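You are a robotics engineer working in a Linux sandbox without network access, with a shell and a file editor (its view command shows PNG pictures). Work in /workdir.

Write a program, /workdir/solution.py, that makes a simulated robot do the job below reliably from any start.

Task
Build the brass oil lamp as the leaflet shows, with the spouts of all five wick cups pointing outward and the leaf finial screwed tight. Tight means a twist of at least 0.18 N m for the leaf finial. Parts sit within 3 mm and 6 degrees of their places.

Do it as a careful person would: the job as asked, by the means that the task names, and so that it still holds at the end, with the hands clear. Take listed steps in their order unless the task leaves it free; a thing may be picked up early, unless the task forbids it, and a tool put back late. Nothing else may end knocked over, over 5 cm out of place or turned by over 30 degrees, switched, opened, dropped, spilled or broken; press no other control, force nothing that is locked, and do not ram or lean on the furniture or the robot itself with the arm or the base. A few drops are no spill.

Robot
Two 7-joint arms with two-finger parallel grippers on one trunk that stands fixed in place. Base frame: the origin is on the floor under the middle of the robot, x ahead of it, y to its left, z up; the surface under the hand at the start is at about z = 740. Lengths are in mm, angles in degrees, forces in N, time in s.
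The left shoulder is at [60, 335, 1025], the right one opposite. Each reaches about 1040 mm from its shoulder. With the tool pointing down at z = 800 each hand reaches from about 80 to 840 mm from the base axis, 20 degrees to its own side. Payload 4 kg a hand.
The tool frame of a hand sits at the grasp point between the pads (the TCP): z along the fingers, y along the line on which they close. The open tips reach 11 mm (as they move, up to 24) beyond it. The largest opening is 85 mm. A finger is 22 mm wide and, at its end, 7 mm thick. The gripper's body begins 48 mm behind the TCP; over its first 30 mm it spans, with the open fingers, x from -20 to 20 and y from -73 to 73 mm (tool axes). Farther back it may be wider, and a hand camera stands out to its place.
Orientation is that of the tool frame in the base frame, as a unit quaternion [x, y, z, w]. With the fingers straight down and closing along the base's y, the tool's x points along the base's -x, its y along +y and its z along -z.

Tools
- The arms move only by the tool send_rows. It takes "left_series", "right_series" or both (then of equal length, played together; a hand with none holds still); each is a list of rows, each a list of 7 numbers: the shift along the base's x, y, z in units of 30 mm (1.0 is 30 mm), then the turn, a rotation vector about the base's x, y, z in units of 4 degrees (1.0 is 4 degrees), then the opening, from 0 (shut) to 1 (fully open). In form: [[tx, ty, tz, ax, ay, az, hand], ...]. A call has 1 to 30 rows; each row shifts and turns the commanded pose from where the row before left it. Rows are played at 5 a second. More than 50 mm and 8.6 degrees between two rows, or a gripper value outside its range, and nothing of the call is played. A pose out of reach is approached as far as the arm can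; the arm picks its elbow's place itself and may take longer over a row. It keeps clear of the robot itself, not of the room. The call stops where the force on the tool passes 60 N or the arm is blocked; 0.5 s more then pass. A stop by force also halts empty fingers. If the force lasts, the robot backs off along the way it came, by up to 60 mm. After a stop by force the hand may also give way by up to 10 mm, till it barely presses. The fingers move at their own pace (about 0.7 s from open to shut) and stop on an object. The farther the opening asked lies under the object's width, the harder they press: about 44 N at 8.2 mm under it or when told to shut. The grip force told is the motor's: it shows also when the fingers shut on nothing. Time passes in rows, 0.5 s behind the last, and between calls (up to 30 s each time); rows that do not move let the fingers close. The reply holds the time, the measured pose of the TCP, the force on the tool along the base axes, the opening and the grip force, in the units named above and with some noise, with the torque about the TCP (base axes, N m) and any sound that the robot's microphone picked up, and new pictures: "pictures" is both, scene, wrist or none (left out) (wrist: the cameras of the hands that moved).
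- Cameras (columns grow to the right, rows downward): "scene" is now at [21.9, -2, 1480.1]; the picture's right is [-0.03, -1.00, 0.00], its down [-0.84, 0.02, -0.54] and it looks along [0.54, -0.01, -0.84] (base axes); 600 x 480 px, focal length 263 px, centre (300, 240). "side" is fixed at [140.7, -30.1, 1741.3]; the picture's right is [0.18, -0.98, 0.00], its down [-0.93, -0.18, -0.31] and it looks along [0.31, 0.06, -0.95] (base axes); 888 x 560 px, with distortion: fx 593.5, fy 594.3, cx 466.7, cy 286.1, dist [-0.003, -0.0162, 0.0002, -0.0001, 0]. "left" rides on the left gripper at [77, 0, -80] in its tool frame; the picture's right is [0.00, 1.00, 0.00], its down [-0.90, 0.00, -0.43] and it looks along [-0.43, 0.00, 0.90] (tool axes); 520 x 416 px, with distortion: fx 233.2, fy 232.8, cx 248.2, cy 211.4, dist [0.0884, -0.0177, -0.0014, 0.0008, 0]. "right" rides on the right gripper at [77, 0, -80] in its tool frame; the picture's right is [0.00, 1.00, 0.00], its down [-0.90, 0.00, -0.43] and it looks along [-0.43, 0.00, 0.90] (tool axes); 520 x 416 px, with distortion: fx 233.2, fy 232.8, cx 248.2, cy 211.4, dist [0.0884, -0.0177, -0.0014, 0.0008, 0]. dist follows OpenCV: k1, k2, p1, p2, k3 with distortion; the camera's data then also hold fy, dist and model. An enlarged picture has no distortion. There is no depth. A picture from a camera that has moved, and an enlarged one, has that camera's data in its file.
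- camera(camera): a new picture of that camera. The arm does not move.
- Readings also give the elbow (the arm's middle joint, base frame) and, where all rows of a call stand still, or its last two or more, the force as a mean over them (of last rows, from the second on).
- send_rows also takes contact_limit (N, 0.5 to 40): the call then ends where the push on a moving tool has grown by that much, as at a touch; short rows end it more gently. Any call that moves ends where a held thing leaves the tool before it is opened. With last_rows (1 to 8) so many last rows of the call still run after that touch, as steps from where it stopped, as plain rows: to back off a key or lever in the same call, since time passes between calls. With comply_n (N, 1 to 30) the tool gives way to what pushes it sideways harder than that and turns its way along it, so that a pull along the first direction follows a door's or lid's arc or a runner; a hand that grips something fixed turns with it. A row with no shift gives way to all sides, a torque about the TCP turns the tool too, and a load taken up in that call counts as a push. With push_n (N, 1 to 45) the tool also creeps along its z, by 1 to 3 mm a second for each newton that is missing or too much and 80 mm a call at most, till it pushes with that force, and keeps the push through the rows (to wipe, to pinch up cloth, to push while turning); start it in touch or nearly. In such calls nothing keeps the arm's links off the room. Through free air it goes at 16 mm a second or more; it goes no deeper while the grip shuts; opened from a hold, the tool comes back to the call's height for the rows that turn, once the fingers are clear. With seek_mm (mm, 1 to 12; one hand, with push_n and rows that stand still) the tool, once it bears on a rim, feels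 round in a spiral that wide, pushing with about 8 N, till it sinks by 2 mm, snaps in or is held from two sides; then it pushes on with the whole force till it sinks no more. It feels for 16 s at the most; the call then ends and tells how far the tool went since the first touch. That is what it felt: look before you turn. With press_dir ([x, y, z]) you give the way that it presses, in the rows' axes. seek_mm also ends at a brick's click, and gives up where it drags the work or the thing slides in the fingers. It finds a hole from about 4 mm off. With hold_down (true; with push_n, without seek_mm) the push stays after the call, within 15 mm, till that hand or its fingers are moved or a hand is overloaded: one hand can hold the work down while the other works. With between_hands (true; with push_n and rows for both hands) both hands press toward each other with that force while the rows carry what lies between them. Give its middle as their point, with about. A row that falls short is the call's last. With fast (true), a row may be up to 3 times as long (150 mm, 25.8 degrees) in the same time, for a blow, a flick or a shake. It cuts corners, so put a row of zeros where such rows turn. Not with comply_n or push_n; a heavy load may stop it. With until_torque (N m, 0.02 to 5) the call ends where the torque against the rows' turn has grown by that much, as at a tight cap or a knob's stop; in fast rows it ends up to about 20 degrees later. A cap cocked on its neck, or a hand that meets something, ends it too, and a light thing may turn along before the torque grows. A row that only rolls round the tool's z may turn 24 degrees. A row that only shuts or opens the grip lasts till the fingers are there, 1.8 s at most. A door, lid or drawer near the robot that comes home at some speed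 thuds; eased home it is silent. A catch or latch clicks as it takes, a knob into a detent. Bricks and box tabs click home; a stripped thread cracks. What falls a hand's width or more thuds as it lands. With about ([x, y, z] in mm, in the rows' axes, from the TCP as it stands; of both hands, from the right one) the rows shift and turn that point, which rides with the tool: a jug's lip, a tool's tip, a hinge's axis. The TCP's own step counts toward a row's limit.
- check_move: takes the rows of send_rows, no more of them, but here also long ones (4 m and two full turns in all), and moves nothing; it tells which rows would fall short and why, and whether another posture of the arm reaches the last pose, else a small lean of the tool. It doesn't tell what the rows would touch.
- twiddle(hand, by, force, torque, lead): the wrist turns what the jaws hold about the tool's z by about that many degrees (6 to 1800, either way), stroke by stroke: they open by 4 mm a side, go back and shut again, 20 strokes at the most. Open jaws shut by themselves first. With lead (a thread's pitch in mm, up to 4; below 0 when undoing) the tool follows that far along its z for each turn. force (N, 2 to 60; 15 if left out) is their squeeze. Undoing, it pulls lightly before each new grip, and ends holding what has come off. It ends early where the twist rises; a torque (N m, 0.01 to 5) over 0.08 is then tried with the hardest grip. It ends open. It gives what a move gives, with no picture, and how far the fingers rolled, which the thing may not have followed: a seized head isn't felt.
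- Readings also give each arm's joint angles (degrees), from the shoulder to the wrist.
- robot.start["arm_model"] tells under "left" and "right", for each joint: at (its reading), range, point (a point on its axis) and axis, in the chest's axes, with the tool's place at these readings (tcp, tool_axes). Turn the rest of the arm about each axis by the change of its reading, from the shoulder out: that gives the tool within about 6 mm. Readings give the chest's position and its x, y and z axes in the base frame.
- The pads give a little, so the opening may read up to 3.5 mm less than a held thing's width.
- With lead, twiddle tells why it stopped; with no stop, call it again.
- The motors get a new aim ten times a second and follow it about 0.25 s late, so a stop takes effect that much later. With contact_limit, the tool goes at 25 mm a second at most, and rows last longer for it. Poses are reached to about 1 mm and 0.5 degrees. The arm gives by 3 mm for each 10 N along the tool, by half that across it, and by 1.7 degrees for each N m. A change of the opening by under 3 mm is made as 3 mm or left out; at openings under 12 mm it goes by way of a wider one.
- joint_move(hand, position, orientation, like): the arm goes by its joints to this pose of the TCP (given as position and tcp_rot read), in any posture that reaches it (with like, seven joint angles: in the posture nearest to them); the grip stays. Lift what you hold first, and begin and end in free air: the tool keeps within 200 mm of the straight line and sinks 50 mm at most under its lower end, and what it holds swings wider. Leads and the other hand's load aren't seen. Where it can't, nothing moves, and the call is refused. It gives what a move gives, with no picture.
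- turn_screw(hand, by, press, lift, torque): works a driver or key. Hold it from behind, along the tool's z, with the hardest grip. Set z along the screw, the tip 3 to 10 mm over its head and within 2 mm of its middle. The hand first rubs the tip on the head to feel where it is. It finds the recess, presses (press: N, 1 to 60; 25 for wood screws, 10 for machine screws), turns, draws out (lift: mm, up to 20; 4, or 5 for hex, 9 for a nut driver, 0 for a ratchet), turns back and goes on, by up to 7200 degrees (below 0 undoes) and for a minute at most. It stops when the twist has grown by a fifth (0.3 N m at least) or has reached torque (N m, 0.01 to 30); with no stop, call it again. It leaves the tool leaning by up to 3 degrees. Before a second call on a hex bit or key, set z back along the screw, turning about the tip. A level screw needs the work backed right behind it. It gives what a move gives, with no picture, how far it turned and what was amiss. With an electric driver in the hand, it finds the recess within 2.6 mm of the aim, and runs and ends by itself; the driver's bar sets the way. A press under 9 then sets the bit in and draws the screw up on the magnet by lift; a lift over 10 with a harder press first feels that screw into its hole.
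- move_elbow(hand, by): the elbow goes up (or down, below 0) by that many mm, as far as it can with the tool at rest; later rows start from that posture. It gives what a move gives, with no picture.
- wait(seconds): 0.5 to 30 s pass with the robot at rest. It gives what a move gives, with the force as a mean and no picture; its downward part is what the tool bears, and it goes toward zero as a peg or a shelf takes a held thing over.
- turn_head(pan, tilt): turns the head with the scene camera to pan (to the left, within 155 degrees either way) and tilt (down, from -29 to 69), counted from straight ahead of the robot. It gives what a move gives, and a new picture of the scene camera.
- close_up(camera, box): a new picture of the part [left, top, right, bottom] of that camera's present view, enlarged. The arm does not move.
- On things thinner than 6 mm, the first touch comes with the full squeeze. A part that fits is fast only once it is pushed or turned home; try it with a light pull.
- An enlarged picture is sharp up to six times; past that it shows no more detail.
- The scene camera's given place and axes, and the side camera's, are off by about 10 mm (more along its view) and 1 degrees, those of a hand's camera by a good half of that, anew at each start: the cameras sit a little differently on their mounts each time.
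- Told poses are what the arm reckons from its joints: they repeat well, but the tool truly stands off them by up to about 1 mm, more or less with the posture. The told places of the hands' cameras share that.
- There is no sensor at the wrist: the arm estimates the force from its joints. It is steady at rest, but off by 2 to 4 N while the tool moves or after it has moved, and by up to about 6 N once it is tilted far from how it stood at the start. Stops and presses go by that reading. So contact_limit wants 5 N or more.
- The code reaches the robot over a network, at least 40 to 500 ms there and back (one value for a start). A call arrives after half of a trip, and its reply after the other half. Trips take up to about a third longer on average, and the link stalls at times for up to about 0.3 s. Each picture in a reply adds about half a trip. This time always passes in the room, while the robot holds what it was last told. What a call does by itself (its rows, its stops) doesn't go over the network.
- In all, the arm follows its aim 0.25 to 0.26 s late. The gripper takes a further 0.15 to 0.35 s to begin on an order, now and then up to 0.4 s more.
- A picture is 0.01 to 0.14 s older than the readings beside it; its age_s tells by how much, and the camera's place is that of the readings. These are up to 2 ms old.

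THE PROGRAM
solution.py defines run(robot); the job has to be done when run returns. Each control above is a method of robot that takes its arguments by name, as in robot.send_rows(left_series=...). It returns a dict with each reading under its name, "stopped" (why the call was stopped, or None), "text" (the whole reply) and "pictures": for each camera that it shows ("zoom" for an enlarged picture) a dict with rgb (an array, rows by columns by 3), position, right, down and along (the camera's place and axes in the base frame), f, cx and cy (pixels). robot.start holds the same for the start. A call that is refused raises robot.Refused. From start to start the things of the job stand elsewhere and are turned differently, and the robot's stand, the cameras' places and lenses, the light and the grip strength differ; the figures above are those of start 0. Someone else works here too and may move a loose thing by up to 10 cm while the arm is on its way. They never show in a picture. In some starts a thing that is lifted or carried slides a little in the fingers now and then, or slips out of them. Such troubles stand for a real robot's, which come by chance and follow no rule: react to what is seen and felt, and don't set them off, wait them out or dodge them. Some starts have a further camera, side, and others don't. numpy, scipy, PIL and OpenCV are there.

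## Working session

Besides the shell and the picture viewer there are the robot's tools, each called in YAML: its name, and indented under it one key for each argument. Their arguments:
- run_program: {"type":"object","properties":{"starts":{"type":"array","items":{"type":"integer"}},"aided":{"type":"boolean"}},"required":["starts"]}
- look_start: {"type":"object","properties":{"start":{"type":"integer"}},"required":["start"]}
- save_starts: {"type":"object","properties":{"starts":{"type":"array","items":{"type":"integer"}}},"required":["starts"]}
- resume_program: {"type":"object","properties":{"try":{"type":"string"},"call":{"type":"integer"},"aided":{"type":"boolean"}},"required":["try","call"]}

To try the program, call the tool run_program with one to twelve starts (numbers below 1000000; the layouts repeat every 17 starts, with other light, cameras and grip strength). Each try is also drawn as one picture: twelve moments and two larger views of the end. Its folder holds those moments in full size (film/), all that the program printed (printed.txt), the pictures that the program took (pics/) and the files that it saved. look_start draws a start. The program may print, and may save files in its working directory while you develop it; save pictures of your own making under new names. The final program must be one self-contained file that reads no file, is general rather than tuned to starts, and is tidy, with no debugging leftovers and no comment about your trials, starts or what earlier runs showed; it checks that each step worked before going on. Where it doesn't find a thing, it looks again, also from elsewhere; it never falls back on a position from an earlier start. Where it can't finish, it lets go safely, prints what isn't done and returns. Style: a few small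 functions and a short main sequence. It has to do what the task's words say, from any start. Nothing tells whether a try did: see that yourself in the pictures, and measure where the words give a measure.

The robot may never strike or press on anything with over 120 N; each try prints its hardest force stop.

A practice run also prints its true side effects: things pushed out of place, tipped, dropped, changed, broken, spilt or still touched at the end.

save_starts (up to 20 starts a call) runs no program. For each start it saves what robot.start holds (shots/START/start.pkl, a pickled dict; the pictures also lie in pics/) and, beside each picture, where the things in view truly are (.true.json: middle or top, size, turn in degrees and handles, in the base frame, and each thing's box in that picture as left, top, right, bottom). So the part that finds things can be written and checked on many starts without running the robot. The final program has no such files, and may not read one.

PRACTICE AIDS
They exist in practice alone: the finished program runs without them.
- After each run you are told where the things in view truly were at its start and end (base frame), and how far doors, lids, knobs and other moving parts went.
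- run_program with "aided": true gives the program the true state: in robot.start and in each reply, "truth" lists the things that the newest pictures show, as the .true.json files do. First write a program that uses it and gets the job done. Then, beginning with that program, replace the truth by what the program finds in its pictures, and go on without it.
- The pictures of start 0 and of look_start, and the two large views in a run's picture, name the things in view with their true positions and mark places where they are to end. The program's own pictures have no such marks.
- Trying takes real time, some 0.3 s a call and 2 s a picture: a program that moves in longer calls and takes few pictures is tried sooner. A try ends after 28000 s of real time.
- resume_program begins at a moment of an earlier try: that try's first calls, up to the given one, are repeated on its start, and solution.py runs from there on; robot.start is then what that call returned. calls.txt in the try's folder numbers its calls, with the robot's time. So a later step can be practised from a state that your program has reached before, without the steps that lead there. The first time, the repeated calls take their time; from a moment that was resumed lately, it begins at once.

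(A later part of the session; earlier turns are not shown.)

View /workdir/runs/002_start1/pics/000_side.png

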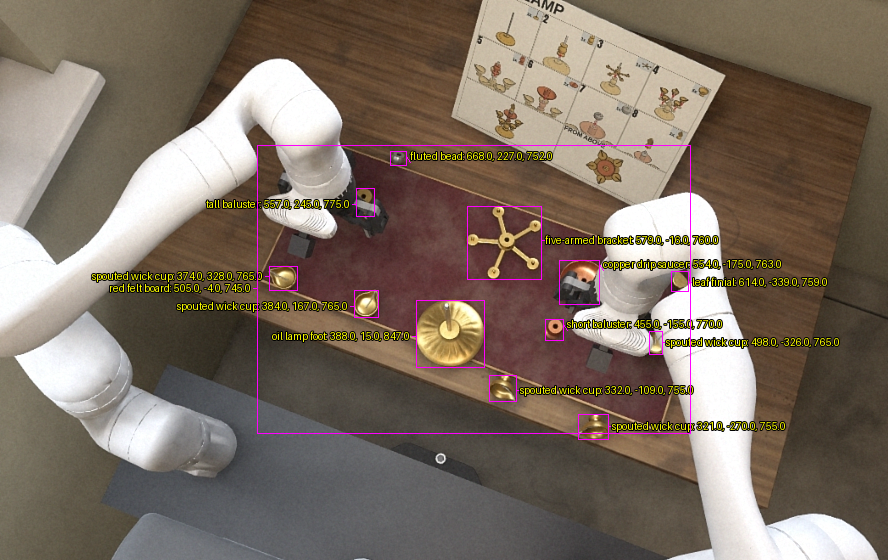

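```bash
cd /workdir; cat > tab.py <<'E'
import json,glob,sys
for s in [int(a) for a in sys.argv[1:]]:
    th={}
    cams=[]
    for f in sorted(glob.glob(f'shots/{s}/pics/*.true.json')):
        cams.append(f.split('_')[-1].split('.')[0])
        for t in json.load(open(f))['things']:
            th[(t['name'],tuple(t['centre']))]=t
    print('== start',s,cams)
    for k in sorted(th):
        t=th[k]; print('  %-20s'%t['name'],t['centre'],t['size'],'yaw',t['yaw'],'tilt',t['tilt'],t['foot_top_z'],{a:b for a,b in t.items() if a not in('name','centre','size','yaw','tilt','foot_top_z','box')} or '')
E
python3 tab.py $(seq 0 16)
```

```text
== start 0 ['left', 'right', 'scene', 'side']
  copper drip saucer   [625.0, -230.0, 763.0] [84.0, 80.0, 26.0] yaw -6.0 tilt 0 [750.0, 776.0] 
  five-armed bracket   [646.0, 231.0, 760.0] [140.0, 134.0, 20.0] yaw -179.0 tilt 0 [750.0, 770.0] 
  fluted bead          [451.0, 112.0, 758.0] [27.0, 27.0, 16.0] yaw 35.0 tilt 0 [750.0, 766.0] 
  leaf finial          [501.0, -233.0, 759.0] [31.0, 26.0, 56.0] yaw 118.0 tilt 103 [740.0, 777.0] 
  leaflet              [851.0, -81.0, 873.0] [420.0, 193.0, 265.0] yaw -99.0 tilt 0 [740.0, 1005.0] 
  oil lamp foot        [382.0, -72.0, 847.0] [120.0, 120.0, 194.0] yaw 154.0 tilt 0 [750.0, 944.0] 
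  red felt board       [503.0, -45.0, 745.0] [760.0, 300.0, 10.0] yaw -91.0 tilt 0 [740.0, 750.0] 
  short baluster       [307.0, 211.0, 753.0] [29.0, 29.0, 40.0] yaw -75.0 tilt 92 [733.0, 772.0] 
  spouted wick cup     [374.0, -314.0, 765.0] [42.0, 50.0, 30.0] yaw -102.0 tilt 0 [750.0, 780.0] 
  spouted wick cup     [375.0, -239.0, 765.0] [42.0, 50.0, 30.0] yaw 56.0 tilt 0 [750.0, 780.0] 
  spouted wick cup     [382.0, 121.0, 765.0] [42.0, 50.0, 30.0] yaw -176.0 tilt 0 [750.0, 780.0] 
  spouted wick cup     [476.0, 174.0, 765.0] [42.0, 50.0, 30.0] yaw 160.0 tilt 0 [750.0, 780.0] 
  spouted wick cup     [523.0, -78.0, 765.0] [42.0, 50.0, 30.0] yaw -115.0 tilt 0 [750.0, 780.0] 
  tall baluster        [403.0, 192.0, 775.0] [35.0, 35.0, 50.0] yaw -131.0 tilt 0 [750.0, 800.0] 
== start 1 ['left', 'right', 'scene', 'side']
  copper drip saucer   [554.0, -175.0, 763.0] [84.0, 80.0, 26.0] yaw -112.0 tilt 0 [750.0, 776.0] 
  five-armed bracket   [579.0, -16.0, 760.0] [140.0, 134.0, 20.0] yaw -164.0 tilt 0 [750.0, 770.0] 
  fluted bead          [668.0, 227.0, 752.0] [27.0, 27.0, 16.0] yaw 98.0 tilt 35 [735.0, 769.0] 
  leaf finial          [614.0, -339.0, 759.0] [31.0, 26.0, 56.0] yaw 115.0 tilt 101 [736.0, 781.0] 
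  oil lamp foot        [388.0, 15.0, 847.0] [120.0, 120.0, 194.0] yaw -169.0 tilt 0 [750.0, 944.0] 
  red felt board       [505.0, -4.0, 745.0] [760.0, 300.0, 10.0] yaw -90.0 tilt 0 [740.0, 750.0] 
  short baluster       [455.0, -155.0, 770.0] [29.0, 29.0, 40.0] yaw 93.0 tilt 0 [750.0, 790.0] 
  spouted wick cup     [321.0, -270.0, 755.0] [42.0, 50.0, 30.0] yaw -127.0 tilt 65 [723.0, 786.0] 
  spouted wick cup     [332.0, -109.0, 755.0] [42.0, 50.0, 30.0] yaw -36.0 tilt 65 [723.0, 786.0] 
  spouted wick cup     [374.0, 328.0, 765.0] [42.0, 50.0, 30.0] yaw 178.0 tilt 0 [750.0, 780.0] 
  spouted wick cup     [384.0, 167.0, 765.0] [42.0, 50.0, 30.0] yaw 77.0 tilt 0 [750.0, 780.0] 
  spouted wick cup     [498.0, -326.0, 765.0] [42.0, 50.0, 30.0] yaw 100.0 tilt 0 [750.0, 780.0] 
  tall baluster        [557.0, 245.0, 775.0] [35.0, 35.0, 50.0] yaw -105.0 tilt 0 [750.0, 800.0] 
== start 2 ['left', 'right', 'scene', 'side']
  copper drip saucer   [526.0, 69.0, 763.0] [84.0, 80.0, 26.0] yaw -38.0 tilt 0 [750.0, 776.0] 
  five-armed bracket   [643.0, 327.0, 760.0] [140.0, 134.0, 20.0] yaw -109.0 tilt 0 [750.0, 770.0] 
  fluted bead          [428.0, 489.0, 748.0] [27.0, 27.0, 16.0] yaw -17.0 tilt 180 [740.0, 756.0] 
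  leaf finial          [452.0, -318.0, 753.0] [31.0, 26.0, 56.0] yaw -177.0 tilt 91 [739.0, 766.0] 
  oil lamp foot        [364.0, -9.0, 847.0] [120.0, 120.0, 194.0] yaw -86.0 tilt 0 [750.0, 944.0] 
  red felt board       [505.0, 75.0, 745.0] [760.0, 300.0, 10.0] yaw -90.0 tilt 0 [740.0, 750.0] 
  short baluster       [494.0, 484.0, 753.0] [29.0, 29.0, 40.0] yaw 7.0 tilt 92 [733.0, 772.0] 
  spouted wick cup     [377.0, 379.0, 765.0] [42.0, 50.0, 30.0] yaw -175.0 tilt 0 [750.0, 780.0] 
  spouted wick cup     [462.0, -176.0, 765.0] [42.0, 50.0, 30.0] yaw -151.0 tilt 0 [750.0, 780.0] 
  spouted wick cup     [605.0, -315.0, 755.0] [42.0, 50.0, 30.0] yaw -178.0 tilt 0 [740.0, 771.0] 
  spouted wick cup     [631.0, 127.0, 765.0] [42.0, 50.0, 30.0] yaw -120.0 tilt 0 [750.0, 780.0] 
  spouted wick cup     [672.0, -37.0, 755.0] [42.0, 50.0, 30.0] yaw 131.0 tilt 0 [740.0, 771.0] 
  tall baluster        [453.0, 306.0, 775.0] [35.0, 35.0, 50.0] yaw -152.0 tilt 0 [750.0, 800.0] 
== start 3 ['left', 'right', 'scene', 'side']
  copper drip saucer   [554.0, -49.0, 763.0] [84.0, 80.0, 26.0] yaw 179.0 tilt 0 [750.0, 776.0] 
  five-armed bracket   [535.0, 454.0, 760.0] [140.0, 134.0, 20.0] yaw -28.0 tilt 0 [750.0, 770.0] 
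  fluted bead          [643.0, 221.0, 758.0] [27.0, 27.0, 16.0] yaw 132.0 tilt 0 [750.0, 766.0] 
  leaf finial          [354.0, -165.0, 751.0] [31.0, 26.0, 56.0] yaw 175.0 tilt 95 [729.0, 773.0] 
  oil lamp foot        [596.0, 99.0, 847.0] [120.0, 120.0, 194.0] yaw 151.0 tilt 0 [750.0, 944.0] 
  red felt board       [508.0, 124.0, 745.0] [760.0, 300.0, 10.0] yaw -89.0 tilt 0 [740.0, 750.0] 
  short baluster       [519.0, 249.0, 770.0] [29.0, 29.0, 40.0] yaw -69.0 tilt 0 [750.0, 790.0] 
  spouted wick cup     [355.0, 430.0, 765.0] [42.0, 50.0, 30.0] yaw 163.0 tilt 0 [750.0, 780.0] 
  spouted wick cup     [364.0, 44.0, 765.0] [42.0, 50.0, 30.0] yaw -45.0 tilt 0 [750.0, 780.0] 
  spouted wick cup     [514.0, -227.0, 765.0] [42.0, 50.0, 30.0] yaw -1.0 tilt 0 [750.0, 780.0] 
  spouted wick cup     [630.0, -211.0, 765.0] [42.0, 50.0, 30.0] yaw 29.0 tilt 0 [750.0, 780.0] 
  spouted wick cup     [655.0, -120.0, 765.0] [42.0, 50.0, 30.0] yaw 86.0 tilt 0 [750.0, 780.0] 
  tall baluster        [385.0, 153.0, 775.0] [35.0, 35.0, 50.0] yaw -153.0 tilt 0 [750.0, 800.0] 
== start 4 ['left', 'right', 'scene', 'side']
  copper drip saucer   [640.0, -109.0, 763.0] [84.0, 80.0, 26.0] yaw 12.0 tilt 0 [750.0, 776.0] 
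  five-armed bracket   [658.0, 357.0, 760.0] [140.0, 134.0, 20.0] yaw 11.0 tilt 0 [750.0, 770.0] 
  fluted bead          [499.0, 262.0, 758.0] [27.0, 27.0, 16.0] yaw 159.0 tilt 0 [750.0, 766.0] 
  leaf finial          [533.0, -318.0, 750.0] [31.0, 26.0, 56.0] yaw 94.0 tilt 95 [730.0, 771.0] 
  leaflet              [903.0, 170.0, 873.0] [420.0, 193.0, 265.0] yaw -83.0 tilt 0 [740.0, 1005.0] 
  oil lamp foot        [574.0, 72.0, 847.0] [120.0, 120.0, 194.0] yaw -96.0 tilt 0 [750.0, 944.0] 
  red felt board       [554.0, 74.0, 745.0] [760.0, 300.0, 10.0] yaw -96.0 tilt 0 [740.0, 750.0] 
  short baluster       [663.0, -13.0, 770.0] [29.0, 29.0, 40.0] yaw -50.0 tilt 0 [750.0, 790.0] 
  spouted wick cup     [443.0, 305.0, 765.0] [42.0, 50.0, 30.0] yaw 92.0 tilt 0 [750.0, 780.0] 
  spouted wick cup     [461.0, -275.0, 765.0] [42.0, 50.0, 30.0] yaw -162.0 tilt 0 [750.0, 780.0] 
  spouted wick cup     [465.0, -35.0, 765.0] [42.0, 50.0, 30.0] yaw 129.0 tilt 0 [750.0, 780.0] 
  spouted wick cup     [587.0, 232.0, 765.0] [42.0, 50.0, 30.0] yaw 18.0 tilt 0 [750.0, 780.0] 
  spouted wick cup     [699.0, -262.0, 754.0] [42.0, 50.0, 30.0] yaw 47.0 tilt 63 [721.0, 787.0] 
  tall baluster        [534.0, 507.0, 756.0] [35.0, 35.0, 50.0] yaw 170.0 tilt 90 [733.0, 779.0] 
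== start 5 ['left', 'right', 'scene', 'side']
  copper drip saucer   [342.0, -23.0, 760.0] [84.0, 80.0, 26.0] yaw -134.0 tilt 16 [731.0, 788.0] 
  five-armed bracket   [605.0, 347.0, 760.0] [140.0, 134.0, 20.0] yaw -52.0 tilt 0 [750.0, 770.0] 
  fluted bead          [585.0, 472.0, 758.0] [27.0, 27.0, 16.0] yaw 174.0 tilt 0 [750.0, 766.0] 
  leaf finial          [424.0, -182.0, 758.0] [31.0, 26.0, 56.0] yaw -161.0 tilt 102 [736.0, 780.0] 
  oil lamp foot        [569.0, 112.0, 847.0] [120.0, 120.0, 194.0] yaw 5.0 tilt 0 [750.0, 944.0] 
  red felt board       [510.0, 123.0, 745.0] [760.0, 300.0, 10.0] yaw -92.0 tilt 0 [740.0, 750.0] 
  short baluster       [367.0, 244.0, 770.0] [29.0, 29.0, 40.0] yaw -89.0 tilt 0 [750.0, 790.0] 
  spouted wick cup     [329.0, 113.0, 755.0] [42.0, 50.0, 30.0] yaw -63.0 tilt 65 [723.0, 786.0] 
  spouted wick cup     [416.0, 498.0, 765.0] [42.0, 50.0, 30.0] yaw 157.0 tilt 0 [750.0, 780.0] 
  spouted wick cup     [443.0, -65.0, 765.0] [42.0, 50.0, 30.0] yaw 87.0 tilt 0 [750.0, 780.0] 
  spouted wick cup     [601.0, -123.0, 765.0] [42.0, 50.0, 30.0] yaw -160.0 tilt 0 [750.0, 780.0] 
  spouted wick cup     [610.0, -251.0, 765.0] [42.0, 50.0, 30.0] yaw -101.0 tilt 0 [750.0, 780.0] 
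  tall baluster        [516.0, 485.0, 775.0] [35.0, 35.0, 50.0] yaw 149.0 tilt 0 [750.0, 800.0] 
== start 6 ['left', 'right', 'scene', 'side']
  copper drip saucer   [638.0, -106.0, 763.0] [84.0, 80.0, 26.0] yaw 79.0 tilt 0 [750.0, 776.0] 
  five-armed bracket   [590.0, 414.0, 760.0] [140.0, 134.0, 20.0] yaw 99.0 tilt 0 [750.0, 770.0] 
  fluted bead          [462.0, 279.0, 758.0] [27.0, 27.0, 16.0] yaw -115.0 tilt 0 [750.0, 766.0] 
  leaf finial          [586.0, -228.0, 753.0] [31.0, 26.0, 56.0] yaw -175.0 tilt 91 [739.0, 766.0] 
  leaflet              [821.0, 208.0, 873.0] [420.0, 193.0, 265.0] yaw -96.0 tilt 0 [740.0, 1005.0] 
  oil lamp foot        [352.0, 131.0, 847.0] [120.0, 120.0, 194.0] yaw 120.0 tilt 0 [750.0, 944.0] 
  red felt board       [497.0, 148.0, 745.0] [760.0, 300.0, 10.0] yaw -90.0 tilt 0 [740.0, 750.0] 
  short baluster       [494.0, 6.0, 770.0] [29.0, 29.0, 40.0] yaw -117.0 tilt 0 [750.0, 790.0] 
  spouted wick cup     [352.0, 439.0, 765.0] [42.0, 50.0, 30.0] yaw -18.0 tilt 0 [750.0, 780.0] 
  spouted wick cup     [368.0, -173.0, 765.0] [42.0, 50.0, 30.0] yaw 93.0 tilt 0 [750.0, 780.0] 
  spouted wick cup     [369.0, -47.0, 765.0] [42.0, 50.0, 30.0] yaw -103.0 tilt 0 [750.0, 780.0] 
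  spouted wick cup     [496.0, -159.0, 765.0] [42.0, 50.0, 30.0] yaw 148.0 tilt 0 [750.0, 780.0] 
  spouted wick cup     [628.0, 42.0, 765.0] [42.0, 50.0, 30.0] yaw 125.0 tilt 0 [750.0, 780.0] 
  tall baluster        [698.0, 293.0, 756.0] [35.0, 35.0, 50.0] yaw 92.0 tilt 90 [733.0, 779.0] 
== start 7 ['left', 'right', 'scene', 'side']
  copper drip saucer   [639.0, -116.0, 762.0] [84.0, 80.0, 26.0] yaw 40.0 tilt 22 [728.0, 796.0] 
  five-armed bracket   [604.0, 423.0, 760.0] [140.0, 134.0, 20.0] yaw 180.0 tilt 0 [750.0, 770.0] 
  fluted bead          [371.0, 456.0, 752.0] [27.0, 27.0, 16.0] yaw -166.0 tilt 36 [735.0, 769.0] 
  leaf finial          [346.0, -154.0, 758.0] [31.0, 26.0, 56.0] yaw 174.0 tilt 102 [736.0, 780.0] 
  leaflet              [872.0, 59.0, 873.0] [420.0, 193.0, 265.0] yaw -76.0 tilt 0 [740.0, 1005.0] 
  oil lamp foot        [528.0, 106.0, 847.0] [120.0, 120.0, 194.0] yaw -118.0 tilt 0 [750.0, 944.0] 
  red felt board       [504.0, 125.0, 745.0] [760.0, 300.0, 10.0] yaw -95.0 tilt 0 [740.0, 750.0] 
  short baluster       [368.0, 100.0, 770.0] [29.0, 29.0, 40.0] yaw 88.0 tilt 0 [750.0, 790.0] 
  spouted wick cup     [372.0, 269.0, 765.0] [42.0, 50.0, 30.0] yaw 26.0 tilt 0 [750.0, 780.0] 
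  spouted wick cup     [386.0, -234.0, 765.0] [42.0, 50.0, 30.0] yaw 27.0 tilt 0 [750.0, 780.0] 
  spouted wick cup     [415.0, -118.0, 765.0] [42.0, 50.0, 30.0] yaw -28.0 tilt 0 [750.0, 780.0] 
  spouted wick cup     [508.0, -199.0, 765.0] [42.0, 50.0, 30.0] yaw 61.0 tilt 0 [750.0, 780.0] 
  spouted wick cup     [656.0, 228.0, 765.0] [42.0, 50.0, 30.0] yaw -131.0 tilt 0 [750.0, 780.0] 
  tall baluster        [695.0, -18.0, 756.0] [35.0, 35.0, 50.0] yaw -108.0 tilt 90 [733.0, 779.0] 
== start 8 ['left', 'right', 'scene', 'side']
  copper drip saucer   [434.0, -103.0, 763.0] [84.0, 80.0, 26.0] yaw 102.0 tilt 0 [750.0, 776.0] 
  five-armed bracket   [617.0, 393.0, 760.0] [140.0, 134.0, 20.0] yaw 73.0 tilt 0 [750.0, 770.0] 
  fluted bead          [405.0, 288.0, 758.0] [27.0, 27.0, 16.0] yaw -165.0 tilt 0 [750.0, 766.0] 
  leaf finial          [700.0, -191.0, 759.0] [31.0, 26.0, 56.0] yaw 3.0 tilt 103 [740.0, 777.0] 
  oil lamp foot        [699.0, 18.0, 847.0] [120.0, 120.0, 194.0] yaw -161.0 tilt 0 [750.0, 944.0] 
  red felt board       [564.0, 98.0, 745.0] [760.0, 300.0, 10.0] yaw -86.0 tilt 0 [740.0, 750.0] 
  short baluster       [559.0, 245.0, 770.0] [29.0, 29.0, 40.0] yaw 165.0 tilt 0 [750.0, 790.0] 
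  spouted wick cup     [380.0, 137.0, 753.0] [42.0, 50.0, 30.0] yaw -62.0 tilt 65 [716.0, 789.0] 
  spouted wick cup     [474.0, 336.0, 765.0] [42.0, 50.0, 30.0] yaw 70.0 tilt 0 [750.0, 780.0] 
  spouted wick cup     [513.0, -31.0, 765.0] [42.0, 50.0, 30.0] yaw -86.0 tilt 0 [750.0, 780.0] 
  spouted wick cup     [524.0, -238.0, 765.0] [42.0, 50.0, 30.0] yaw 107.0 tilt 0 [750.0, 780.0] 
  spouted wick cup     [584.0, -99.0, 765.0] [42.0, 50.0, 30.0] yaw -23.0 tilt 0 [750.0, 780.0] 
  tall baluster        [706.0, 194.0, 775.0] [35.0, 35.0, 50.0] yaw -74.0 tilt 0 [750.0, 800.0] 
== start 9 ['left', 'right', 'scene', 'side']
  copper drip saucer   [448.0, -84.0, 763.0] [84.0, 80.0, 26.0] yaw -17.0 tilt 0 [750.0, 776.0] 
  five-armed bracket   [452.0, 365.0, 760.0] [140.0, 134.0, 20.0] yaw 3.0 tilt 0 [750.0, 770.0] 
  fluted bead          [465.0, 142.0, 758.0] [27.0, 27.0, 16.0] yaw -45.0 tilt 0 [750.0, 766.0] 
  leaf finial          [356.0, -316.0, 758.0] [31.0, 26.0, 56.0] yaw 73.0 tilt 102 [736.0, 780.0] 
  leaflet              [740.0, 147.0, 873.0] [420.0, 193.0, 265.0] yaw -89.0 tilt 0 [740.0, 1005.0] 
  oil lamp foot        [273.0, 217.0, 847.0] [120.0, 120.0, 194.0] yaw 6.0 tilt 0 [750.0, 944.0] 
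  red felt board       [396.0, 40.0, 745.0] [760.0, 300.0, 10.0] yaw -92.0 tilt 0 [740.0, 750.0] 
  short baluster       [581.0, 178.0, 753.0] [29.0, 29.0, 40.0] yaw 88.0 tilt 92 [733.0, 772.0] 
  spouted wick cup     [263.0, -246.0, 765.0] [42.0, 50.0, 30.0] yaw 93.0 tilt 0 [750.0, 780.0] 
  spouted wick cup     [289.0, 371.0, 765.0] [42.0, 50.0, 30.0] yaw 59.0 tilt 0 [750.0, 780.0] 
  spouted wick cup     [336.0, -243.0, 765.0] [42.0, 50.0, 30.0] yaw -90.0 tilt 0 [750.0, 780.0] 
  spouted wick cup     [357.0, -126.0, 765.0] [42.0, 50.0, 30.0] yaw 3.0 tilt 0 [750.0, 780.0] 
  spouted wick cup     [497.0, -197.0, 765.0] [42.0, 50.0, 30.0] yaw 34.0 tilt 0 [750.0, 780.0] 
  tall baluster        [600.0, 112.0, 756.0] [35.0, 35.0, 50.0] yaw -92.0 tilt 90 [733.0, 779.0] 
== start 10 ['left', 'right', 'scene', 'side']
  copper drip saucer   [590.0, -28.0, 763.0] [84.0, 80.0, 26.0] yaw -90.0 tilt 0 [750.0, 776.0] 
  five-armed bracket   [611.0, 374.0, 760.0] [140.0, 134.0, 20.0] yaw 178.0 tilt 0 [750.0, 770.0] 
  fluted bead          [519.0, 509.0, 758.0] [27.0, 27.0, 16.0] yaw 64.0 tilt 0 [750.0, 766.0] 
  leaf finial          [509.0, -244.0, 753.0] [31.0, 26.0, 56.0] yaw -176.0 tilt 91 [739.0, 766.0] 
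  leaflet              [817.0, 176.0, 873.0] [420.0, 193.0, 265.0] yaw -90.0 tilt 0 [740.0, 1005.0] 
  oil lamp foot        [532.0, 116.0, 847.0] [120.0, 120.0, 194.0] yaw -107.0 tilt 0 [750.0, 944.0] 
  red felt board       [516.0, 133.0, 745.0] [760.0, 300.0, 10.0] yaw -90.0 tilt 0 [740.0, 750.0] 
  short baluster       [384.0, 556.0, 753.0] [29.0, 29.0, 40.0] yaw 10.0 tilt 92 [733.0, 772.0] 
  spouted wick cup     [338.0, 268.0, 753.0] [42.0, 50.0, 30.0] yaw -120.0 tilt 65 [716.0, 789.0] 
  spouted wick cup     [370.0, -102.0, 765.0] [42.0, 50.0, 30.0] yaw 166.0 tilt 0 [750.0, 780.0] 
  spouted wick cup     [372.0, 97.0, 765.0] [42.0, 50.0, 30.0] yaw -75.0 tilt 0 [750.0, 780.0] 
  spouted wick cup     [617.0, -258.0, 755.0] [42.0, 50.0, 30.0] yaw 99.0 tilt 0 [740.0, 771.0] 
  spouted wick cup     [684.0, -98.0, 755.0] [42.0, 50.0, 30.0] yaw 143.0 tilt 65 [723.0, 786.0] 
  tall baluster        [652.0, 87.0, 775.0] [35.0, 35.0, 50.0] yaw 57.0 tilt 0 [750.0, 800.0] 
== start 11 ['left', 'right', 'scene', 'side']
  copper drip saucer   [459.0, 182.0, 763.0] [84.0, 80.0, 26.0] yaw 23.0 tilt 0 [750.0, 776.0] 
  five-armed bracket   [539.0, 484.0, 760.0] [140.0, 134.0, 20.0] yaw 106.0 tilt 0 [750.0, 770.0] 
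  fluted bead          [349.0, 446.0, 758.0] [27.0, 27.0, 16.0] yaw -75.0 tilt 0 [750.0, 766.0] 
  leaf finial          [364.0, -104.0, 759.0] [31.0, 26.0, 56.0] yaw 33.0 tilt 101 [736.0, 781.0] 
  oil lamp foot        [286.0, 179.0, 847.0] [120.0, 120.0, 194.0] yaw 22.0 tilt 0 [750.0, 944.0] 
  red felt board       [407.0, 169.0, 745.0] [760.0, 300.0, 10.0] yaw -91.0 tilt 0 [740.0, 750.0] 
  short baluster       [461.0, 350.0, 770.0] [29.0, 29.0, 40.0] yaw -49.0 tilt 0 [750.0, 790.0] 
  spouted wick cup     [223.0, 52.0, 757.0] [42.0, 50.0, 30.0] yaw 156.0 tilt 65 [726.0, 789.0] 
  spouted wick cup     [271.0, 308.0, 765.0] [42.0, 50.0, 30.0] yaw -80.0 tilt 0 [750.0, 780.0] 
  spouted wick cup     [436.0, 18.0, 765.0] [42.0, 50.0, 30.0] yaw -115.0 tilt 0 [750.0, 780.0] 
  spouted wick cup     [514.0, -27.0, 765.0] [42.0, 50.0, 30.0] yaw 95.0 tilt 0 [750.0, 780.0] 
  spouted wick cup     [564.0, -171.0, 760.0] [42.0, 50.0, 30.0] yaw -105.0 tilt 62 [726.0, 795.0] 
  tall baluster        [608.0, 67.0, 756.0] [35.0, 35.0, 50.0] yaw -84.0 tilt 90 [733.0, 779.0] 
== start 12 ['left', 'right', 'scene', 'side']
  copper drip saucer   [582.0, -90.0, 763.0] [84.0, 80.0, 26.0] yaw 174.0 tilt 0 [750.0, 776.0] 
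  five-armed bracket   [523.0, 237.0, 760.0] [140.0, 134.0, 20.0] yaw 111.0 tilt 0 [750.0, 770.0] 
  fluted bead          [503.0, 377.0, 758.0] [27.0, 27.0, 16.0] yaw -95.0 tilt 0 [750.0, 766.0] 
  leaf finial          [423.0, -56.0, 759.0] [31.0, 26.0, 56.0] yaw -32.0 tilt 103 [740.0, 777.0] 
  leaflet              [816.0, 69.0, 873.0] [420.0, 193.0, 265.0] yaw -97.0 tilt 0 [740.0, 1005.0] 
  oil lamp foot        [487.0, 53.0, 847.0] [120.0, 120.0, 194.0] yaw 99.0 tilt 0 [750.0, 944.0] 
  red felt board       [451.0, 69.0, 745.0] [760.0, 300.0, 10.0] yaw -87.0 tilt 0 [740.0, 750.0] 
  short baluster       [587.0, 104.0, 770.0] [29.0, 29.0, 40.0] yaw -14.0 tilt 0 [750.0, 790.0] 
  spouted wick cup     [291.0, -81.0, 755.0] [42.0, 50.0, 30.0] yaw -73.0 tilt 0 [740.0, 771.0] 
  spouted wick cup     [348.0, 350.0, 765.0] [42.0, 50.0, 30.0] yaw 139.0 tilt 0 [750.0, 780.0] 
  spouted wick cup     [354.0, -258.0, 765.0] [42.0, 50.0, 30.0] yaw 134.0 tilt 0 [750.0, 780.0] 
  spouted wick cup     [429.0, -316.0, 765.0] [42.0, 50.0, 30.0] yaw -5.0 tilt 0 [750.0, 780.0] 
  spouted wick cup     [554.0, -233.0, 765.0] [42.0, 50.0, 30.0] yaw -138.0 tilt 0 [750.0, 780.0] 
  tall baluster        [328.0, 154.0, 775.0] [35.0, 35.0, 50.0] yaw -11.0 tilt 0 [750.0, 800.0] 
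== start 13 ['left', 'right', 'scene', 'side']
  copper drip saucer   [547.0, -74.0, 763.0] [84.0, 80.0, 26.0] yaw -70.0 tilt 0 [750.0, 776.0] 
  five-armed bracket   [555.0, 374.0, 760.0] [140.0, 134.0, 20.0] yaw -31.0 tilt 0 [750.0, 770.0] 
  fluted bead          [290.0, 159.0, 748.0] [27.0, 27.0, 16.0] yaw -35.0 tilt 0 [740.0, 756.0] 
  leaf finial          [626.0, -248.0, 748.0] [31.0, 26.0, 56.0] yaw 160.0 tilt 102 [726.0, 770.0] 
  oil lamp foot        [518.0, 66.0, 847.0] [120.0, 120.0, 194.0] yaw 79.0 tilt 0 [750.0, 944.0] 
  red felt board       [455.0, 75.0, 745.0] [760.0, 300.0, 10.0] yaw -90.0 tilt 0 [740.0, 750.0] 
  short baluster       [602.0, 229.0, 770.0] [29.0, 29.0, 40.0] yaw -178.0 tilt 0 [750.0, 790.0] 
  spouted wick cup     [322.0, -223.0, 765.0] [42.0, 50.0, 30.0] yaw 130.0 tilt 0 [750.0, 780.0] 
  spouted wick cup     [349.0, -129.0, 765.0] [42.0, 50.0, 30.0] yaw -65.0 tilt 0 [750.0, 780.0] 
  spouted wick cup     [355.0, 453.0, 765.0] [42.0, 50.0, 30.0] yaw -138.0 tilt 0 [750.0, 780.0] 
  spouted wick cup     [432.0, -331.0, 757.0] [42.0, 50.0, 30.0] yaw 82.0 tilt 65 [726.0, 789.0] 
  spouted wick cup     [620.0, -153.0, 755.0] [42.0, 50.0, 30.0] yaw -169.0 tilt 65 [723.0, 786.0] 
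  tall baluster        [524.0, 231.0, 775.0] [35.0, 35.0, 50.0] yaw 83.0 tilt 0 [750.0, 800.0] 
== start 14 ['left', 'right', 'scene', 'side']
  copper drip saucer   [347.0, 137.0, 760.0] [84.0, 80.0, 26.0] yaw 150.0 tilt 18 [731.0, 790.0] 
  five-armed bracket   [458.0, 568.0, 758.0] [140.0, 134.0, 20.0] yaw -128.0 tilt 7 [736.0, 781.0] 
  fluted bead          [378.0, 249.0, 758.0] [27.0, 27.0, 16.0] yaw 104.0 tilt 0 [750.0, 766.0] 
  leaf finial          [497.0, -198.0, 753.0] [31.0, 26.0, 56.0] yaw 164.0 tilt 91 [739.0, 766.0] 
  oil lamp foot        [551.0, 124.0, 847.0] [120.0, 120.0, 194.0] yaw -87.0 tilt 0 [750.0, 944.0] 
  red felt board       [507.0, 175.0, 745.0] [760.0, 300.0, 10.0] yaw -89.0 tilt 0 [740.0, 750.0] 
  short baluster       [427.0, 40.0, 770.0] [29.0, 29.0, 40.0] yaw 146.0 tilt 0 [750.0, 790.0] 
  spouted wick cup     [392.0, 367.0, 765.0] [42.0, 50.0, 30.0] yaw 33.0 tilt 0 [750.0, 780.0] 
  spouted wick cup     [411.0, -96.0, 765.0] [42.0, 50.0, 30.0] yaw -13.0 tilt 0 [750.0, 780.0] 
  spouted wick cup     [490.0, -105.0, 765.0] [42.0, 50.0, 30.0] yaw 37.0 tilt 0 [750.0, 780.0] 
  spouted wick cup     [656.0, -122.0, 765.0] [42.0, 50.0, 30.0] yaw -22.0 tilt 0 [750.0, 781.0] 
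  spouted wick cup     [676.0, 13.0, 753.0] [42.0, 50.0, 30.0] yaw 136.0 tilt 65 [716.0, 789.0] 
  tall baluster        [548.0, 10.0, 775.0] [35.0, 35.0, 50.0] yaw 100.0 tilt 0 [750.0, 800.0] 
== start 15 ['left', 'right', 'scene', 'side']
  copper drip saucer   [527.0, -169.0, 763.0] [84.0, 80.0, 26.0] yaw 12.0 tilt 0 [750.0, 776.0] 
  five-armed bracket   [489.0, 340.0, 760.0] [140.0, 134.0, 20.0] yaw 21.0 tilt 0 [750.0, 770.0] 
  fluted bead          [534.0, 176.0, 758.0] [27.0, 27.0, 16.0] yaw 64.0 tilt 0 [750.0, 766.0] 
  leaf finial          [524.0, -331.0, 759.0] [31.0, 26.0, 56.0] yaw 116.0 tilt 103 [740.0, 777.0] 
  leaflet              [766.0, 89.0, 873.0] [420.0, 193.0, 265.0] yaw -88.0 tilt 0 [740.0, 1005.0] 
  oil lamp foot        [507.0, -3.0, 847.0] [120.0, 120.0, 194.0] yaw -142.0 tilt 0 [750.0, 944.0] 
  red felt board       [411.0, 1.0, 745.0] [760.0, 300.0, 10.0] yaw -90.0 tilt 0 [740.0, 750.0] 
  short baluster       [215.0, 48.0, 753.0] [29.0, 29.0, 40.0] yaw 69.0 tilt 92 [733.0, 772.0] 
  spouted wick cup     [229.0, -160.0, 753.0] [42.0, 50.0, 30.0] yaw -91.0 tilt 65 [716.0, 789.0] 
  spouted wick cup     [245.0, -237.0, 755.0] [42.0, 50.0, 30.0] yaw -37.0 tilt 0 [740.0, 771.0] 
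  spouted wick cup     [307.0, 337.0, 765.0] [42.0, 50.0, 30.0] yaw 14.0 tilt 0 [750.0, 780.0] 
  spouted wick cup     [416.0, -370.0, 765.0] [42.0, 50.0, 30.0] yaw 7.0 tilt 0 [750.0, 780.0] 
  spouted wick cup     [420.0, -151.0, 765.0] [42.0, 50.0, 30.0] yaw 174.0 tilt 0 [750.0, 780.0] 
  tall baluster        [440.0, 142.0, 775.0] [35.0, 35.0, 50.0] yaw -144.0 tilt 0 [750.0, 800.0] 
== start 16 ['left', 'right', 'scene', 'side']
  copper drip saucer   [464.0, -50.0, 763.0] [84.0, 80.0, 26.0] yaw -22.0 tilt 0 [750.0, 776.0] 
  five-armed bracket   [584.0, 367.0, 760.0] [140.0, 134.0, 20.0] yaw -93.0 tilt 0 [750.0, 770.0] 
  fluted bead          [523.0, 244.0, 758.0] [27.0, 27.0, 16.0] yaw 101.0 tilt 0 [750.0, 766.0] 
  leaf finial          [364.0, -249.0, 759.0] [31.0, 26.0, 56.0] yaw 122.0 tilt 103 [740.0, 777.0] 
  leaflet              [778.0, 172.0, 873.0] [420.0, 193.0, 265.0] yaw -89.0 tilt 0 [740.0, 1005.0] 
  oil lamp foot        [406.0, 205.0, 847.0] [120.0, 120.0, 194.0] yaw 8.0 tilt 0 [750.0, 944.0] 
  red felt board       [459.0, 94.0, 745.0] [760.0, 300.0, 10.0] yaw -89.0 tilt 0 [740.0, 750.0] 
  short baluster       [268.0, -59.0, 753.0] [29.0, 29.0, 40.0] yaw -95.0 tilt 92 [733.0, 772.0] 
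  spouted wick cup     [325.0, 372.0, 765.0] [42.0, 50.0, 30.0] yaw 42.0 tilt 0 [750.0, 780.0] 
  spouted wick cup     [425.0, -195.0, 765.0] [42.0, 50.0, 30.0] yaw -89.0 tilt 0 [750.0, 780.0] 
  spouted wick cup     [593.0, 231.0, 765.0] [42.0, 50.0, 30.0] yaw -4.0 tilt 0 [750.0, 780.0] 
  spouted wick cup     [607.0, -215.0, 765.0] [42.0, 50.0, 30.0] yaw 71.0 tilt 0 [750.0, 780.0] 
  spouted wick cup     [635.0, 51.0, 760.0] [42.0, 50.0, 30.0] yaw -104.0 tilt 66 [724.0, 796.0] 
  tall baluster        [588.0, 148.0, 775.0] [35.0, 35.0, 50.0] yaw 46.0 tilt 0 [750.0, 800.0] 
```

```bash
cd /workdir; cat > solution.py <<'E'
import numpy as np
from PIL import Image
def run(robot):
    for n,(c,b) in enumerate([("scene",[250,85,390,197]),("side",[440,0,740,190]),("side",[450,0,600,95]),("side",[590,10,740,105]),("side",[440,50,590,145]),("side",[560,80,710,180]),("side",[470,290,590,380]),("side",[320,230,440,370]),("side",[590,200,700,390])]):
        r=robot.close_up(camera=c,box=b)
        p=r["pictures"]["zoom"]
        print(n,{k:(v if k!='rgb' else v.shape) for k,v in p.items()})
        print(r["text"])
        print(r.keys())
E
```

```text
(no output)
```

run_program:
  starts: [0]
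  aided: true

```text
start 0: the program ran to its end; ended at 3 s after 9 calls; force stops 0; side effects: none; picture: runs/003_start0/film.png
truly, at the start (base frame, mm): oil lamp foot middle [382.0, -72.0, 847.0], turned 154.0 degrees; tall baluster middle [403.0, 192.0, 775.0], turned -131.0 degrees; five-armed bracket middle [646.0, 231.0, 760.0], turned -179.0 degrees; short baluster middle [307.0, 211.0, 753.0], turned -75.0 degrees; copper drip saucer middle [625.0, -230.0, 763.0], turned -6.0 degrees; fluted bead middle [451.0, 112.0, 758.0], turned 35.0 degrees; spouted wick cup middle [382.0, 121.0, 765.0], turned -176.0 degrees; spouted wick cup middle [523.0, -78.0, 765.0], turned -115.0 degrees; spouted wick cup middle [374.0, -314.0, 765.0], turned -102.0 degrees; spouted wick cup middle [375.0, -239.0, 765.0], turned 56.0 degrees; spouted wick cup middle [476.0, 174.0, 765.0], turned 160.0 degrees; leaf finial middle [501.0, -233.0, 759.0], turned 118.0 degrees; red felt board middle [503.0, -45.0, 745.0], turned -91.0 degrees; leaflet middle [851.0, -81.0, 873.0], turned -99.0 degrees
truly, at the end (base frame, mm): oil lamp foot middle [382.0, -72.0, 847.0], turned 154.0 degrees; tall baluster middle [403.0, 192.0, 775.0], turned -131.0 degrees; five-armed bracket middle [646.0, 231.0, 760.0], turned -179.0 degrees; short baluster middle [307.0, 211.0, 753.0], turned -75.0 degrees; copper drip saucer middle [625.0, -230.0, 763.0], turned -6.0 degrees; fluted bead middle [451.0, 112.0, 758.0], turned 35.0 degrees; spouted wick cup middle [382.0, 121.0, 765.0], turned -176.0 degrees; spouted wick cup middle [523.0, -78.0, 765.0], turned -115.0 degrees; spouted wick cup middle [374.0, -314.0, 765.0], turned -102.0 degrees; spouted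 wick cup middle [375.0, -239.0, 765.0], turned 56.0 degrees; spouted wick cup middle [476.0, 174.0, 765.0], turned 160.0 degrees; leaf finial middle [501.0, -233.0, 759.0], turned 118.0 degrees; red felt board middle [503.0, -45.0, 745.0], turned -91.0 degrees; leaflet middle [851.0, -81.0, 873.0], turned -99.0 degrees
; it has an f, cx and cy of its own', 'truth', 'pictures'])
3 {'position': array([ 140.7,  -30.1, 1741.3]), 'right': array([ 0.1848, -0.9828,  0.    ]), 'down': array([-0.9333, -0.1755, -0.3132]), 'along': array([ 0.3078,  0.0579, -0.9497]), 'f': 3474.2, 'cx': -720.9, 'cy': 1621.7, 'age_s': 0.083, 'rgb': (562, 888, 3)}
5.85 times; it has an f, cx and cy of its own
dict_keys(['stopped', 'text', '5.85 times; it has an f, cx and cy of its own', 'truth', 'pictures'])
4 {'position': array([ 140.7,  -30.1, 1741.3]), 'right': array([ 0.1848, -0.9828,  0.    ]), 'down': array([-0.9333, -0.1755, -0.3132]), 'along': array([ 0.3078,  0.0579, -0.9497]), 'f': 3505.5, 'cx': 158.3, 'cy': 1394.7, 'age_s': 0.084, 'rgb': (562, 888, 3)}
5.91 times; it has an f, cx and cy of its own
dict_keys(['stopped', 'text', '5.91 times; it has an f, cx and cy of its own', 'truth', 'pictures'])
5 {'position': array([ 140.7,  -30.1, 1741.3]), 'right': array([ 0.1848, -0.9828,  0.    ]), 'down': array([-0.9333, -0.1755, -0.3132]), 'along': array([ 0.3078,  0.0579, -0.9497]), 'f': 3325.8, 'cx': -500.8, 'cy': 1156.0, 'age_s': 0.078, 'rgb': (562, 888, 3)}
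5.60 times; it has an f, cx and cy of its own
dict_keys(['stopped', 'text', '5.60 times; it has an f, cx and cy of its own', 'truth', 'pictures'])
6 {'position': array([ 140.7,  -30.1, 1741.3]), 'right': array([ 0.1848, -0.9828,  0.    ]), 'down': array([-0.9333, -0.1755, -0.3132]), 'along': array([ 0.3078,  0.0579, -0.9497]), 'f': 3709.4, 'cx': 48.4, 'cy': -24.2, 'age_s': 0.071, 'rgb': (562, 888, 3)}
6.25 times; it has an f, cx and cy of its own
dict_keys(['stopped', 'text', '6.25 times; it has an f, cx and cy of its own', 'truth', 'pictures'])
7 {'position': array([ 140.7,  -30.1, 1741.3]), 'right': array([ 0.1848, -0.9828,  0.    ]), 'down': array([-0.9333, -0.1755, -0.3132]), 'along': array([ 0.3078,  0.0579, -0.9497]), 'f': 2385.7, 'cx': 792.4, 'cy': 225.3, 'age_s': 0.075, 'rgb': (562, 888, 3)}
4.02 times; it has an f, cx and cy of its own
dict_keys(['stopped', 'text', '4.02 times; it has an f, cx and cy of its own', 'truth', 'pictures'])
8 {'position': array([ 140.7,  -30.1, 1741.3]), 'right': array([ 0.1848, -0.9828,  0.    ]), 'down': array([-0.9333, -0.1755, -0.3132]), 'along': array([ 0.3078,  0.0579, -0.9497]), 'f': 1756.7, 'cx': -84.3, 'cy': 254.7, 'age_s': 0.089, 'rgb': (562, 888, 3)}
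2.96 times; it has an f, cx and cy of its own
dict_keys(['stopped', 'text', '2.96 times; it has an f, cx and cy of its own', 'truth', 'pictures'])
```

```bash
cd /workdir; ls runs/003_start0 runs/003_start0/*/; cat runs/003_start0/calls.txt
```

```text
runs/003_start0:
calls.txt
film
film.png
pics
printed.txt
solution.py

runs/003_start0/film/:
00_0s.png
01_0s.png
02_0s.png
03_0s.png
04_0s.png
05_0s.png
06_3s.png
07_3s.png
08_3s.png
09_3s.png
10_3s.png
11_3s.png

runs/003_start0/pics/:
000_left.json
000_left.png
000_right.json
000_right.png
000_scene.json
000_scene.png
000_side.json
000_side.png
001_zoom.json
001_zoom.png
002_zoom.json
002_zoom.png
003_zoom.json
003_zoom.png
004_zoom.json
004_zoom.png
005_zoom.json
005_zoom.png
006_zoom.json
006_zoom.png
007_zoom.json
007_zoom.png
008_zoom.json
008_zoom.png
009_zoom.json
009_zoom.png
1 0.2 s close_up
2 0.6 s close_up
3 0.9 s close_up
4 1.3 s close_up
5 1.7 s close_up
6 2.1 s close_up
7 2.5 s close_up
8 2.8 s close_up
9 3.2 s close_up
```

View /workdir/runs/003_start0/pics/001_zoom.png

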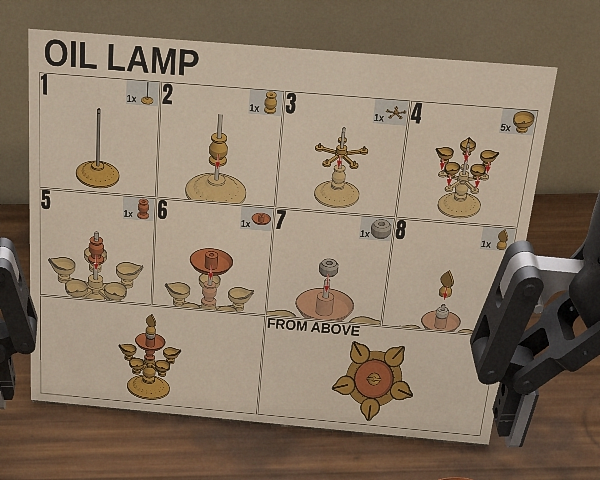

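View /workdir/runs/003_start0/pics/002_zoom.png

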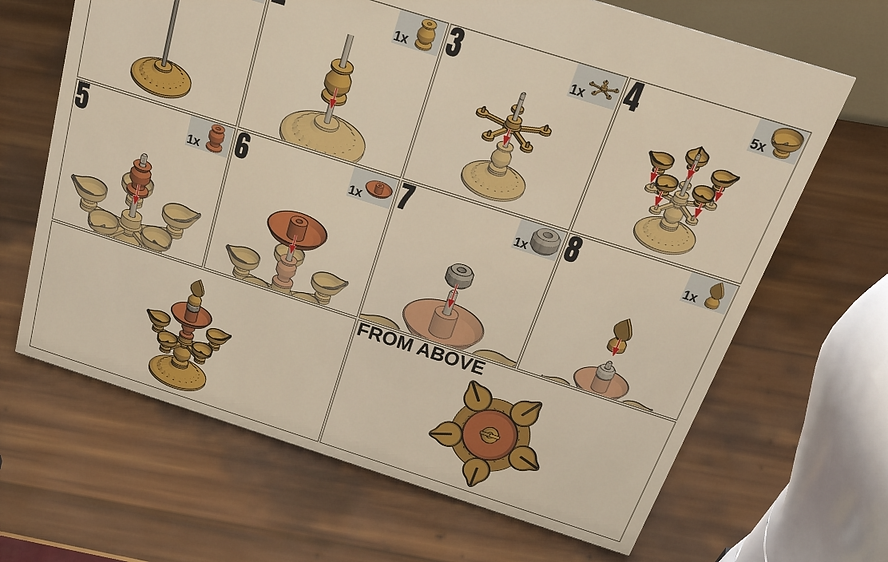

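View /workdir/runs/003_start0/pics/008_zoom.png

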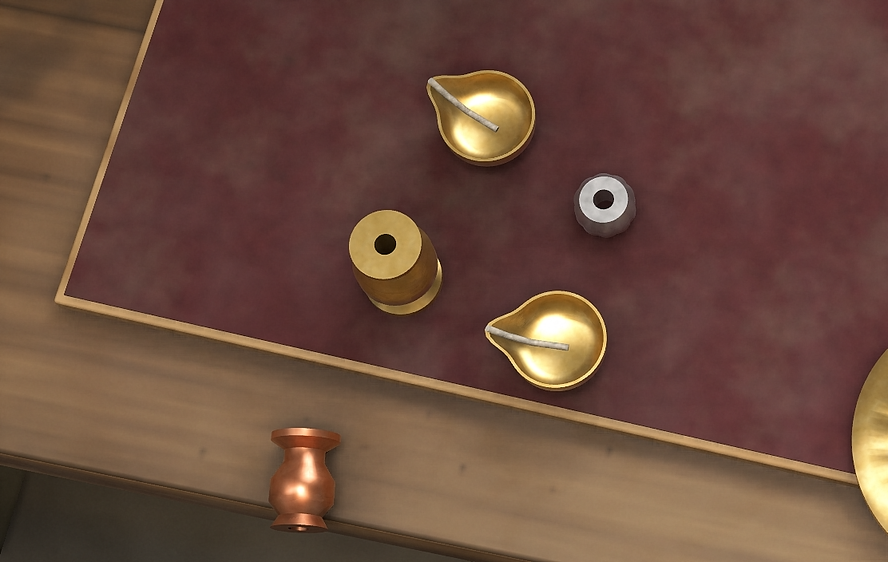

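View /workdir/runs/003_start0/pics/009_zoom.png

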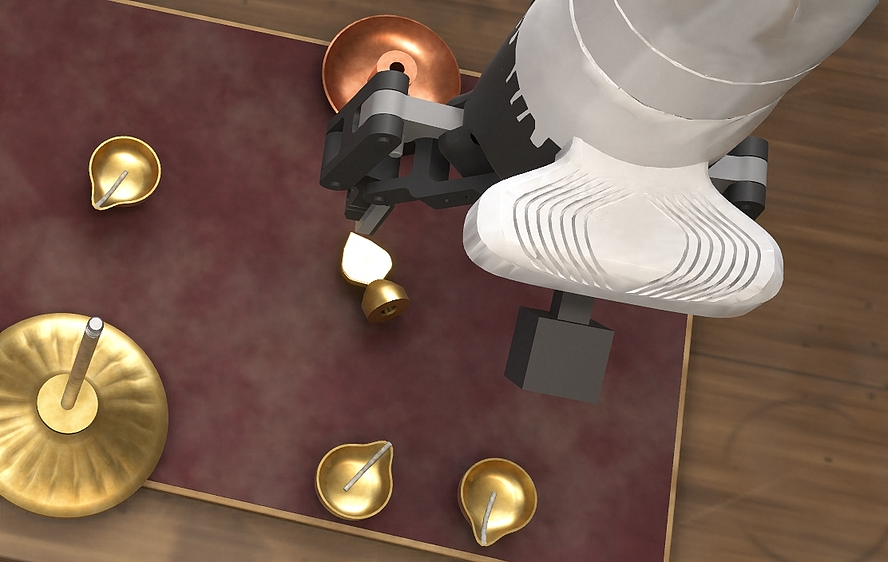

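View /workdir/runs/003_start0/film.png

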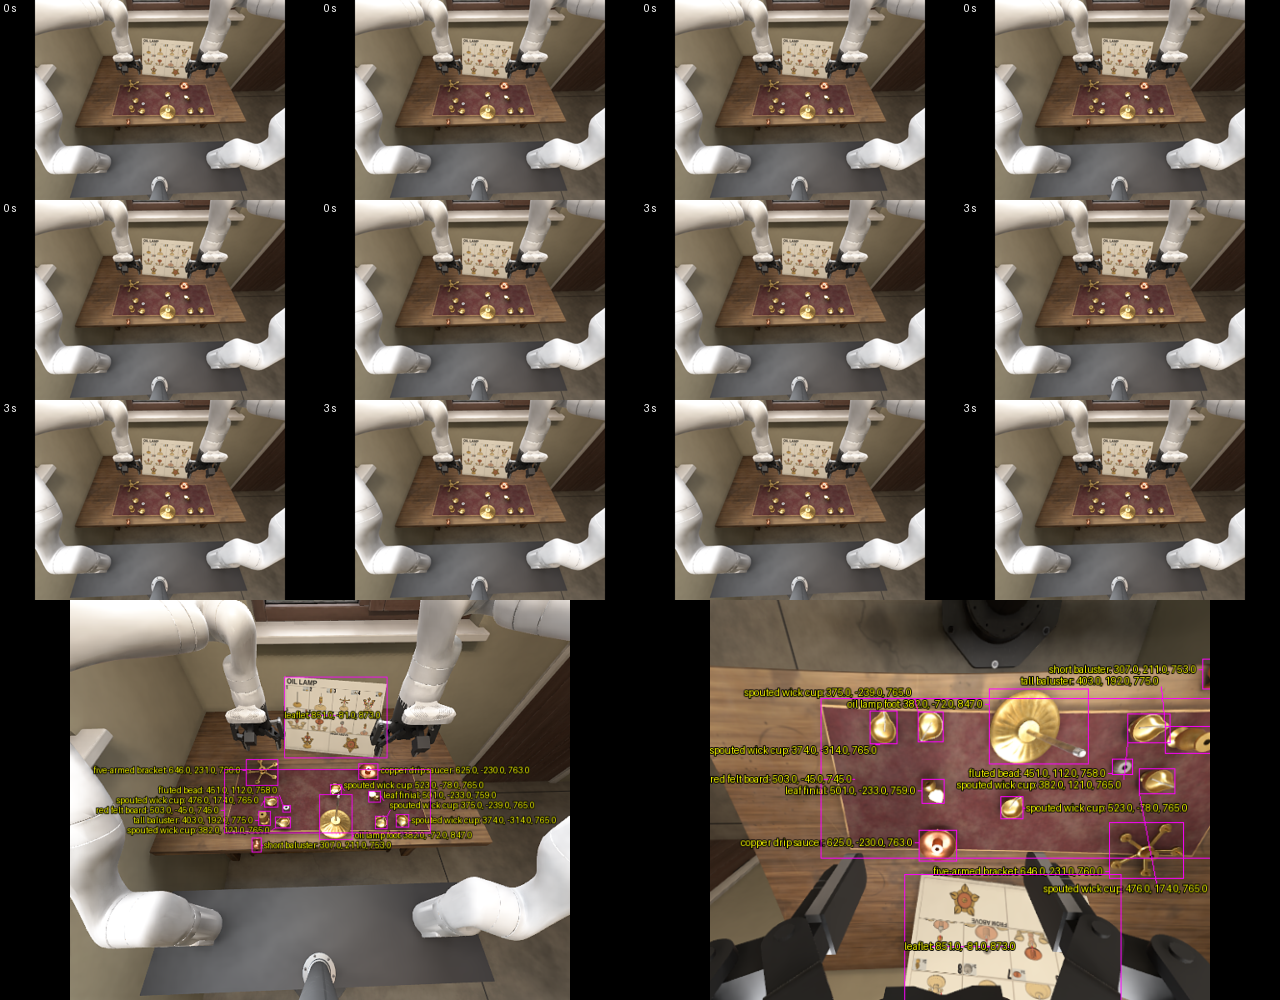

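```bash
cd /workdir; python3 -c "
from PIL import Image
ims=[Image.open(f'runs/003_start0/pics/00{i}_zoom.png') for i in (3,4,5,6)]
W=Image.new('RGB',(1776,1124))
for i,m in enumerate(ims): W.paste(m,((i%2)*888,(i//2)*562))
W.save('pics/leaf.png')
for part in range(2):
    W=Image.new('RGB',(1800,1440))
    for i in range(9):
        s=part*9+i
        if s>16: break
        W.paste(Image.open(f'shots/{s}/pics/000_scene.png'),((i%3)*600,(i//3)*480))
    W.save(f'pics/scenes{part}.png')
"
```

```text
(no output)
```

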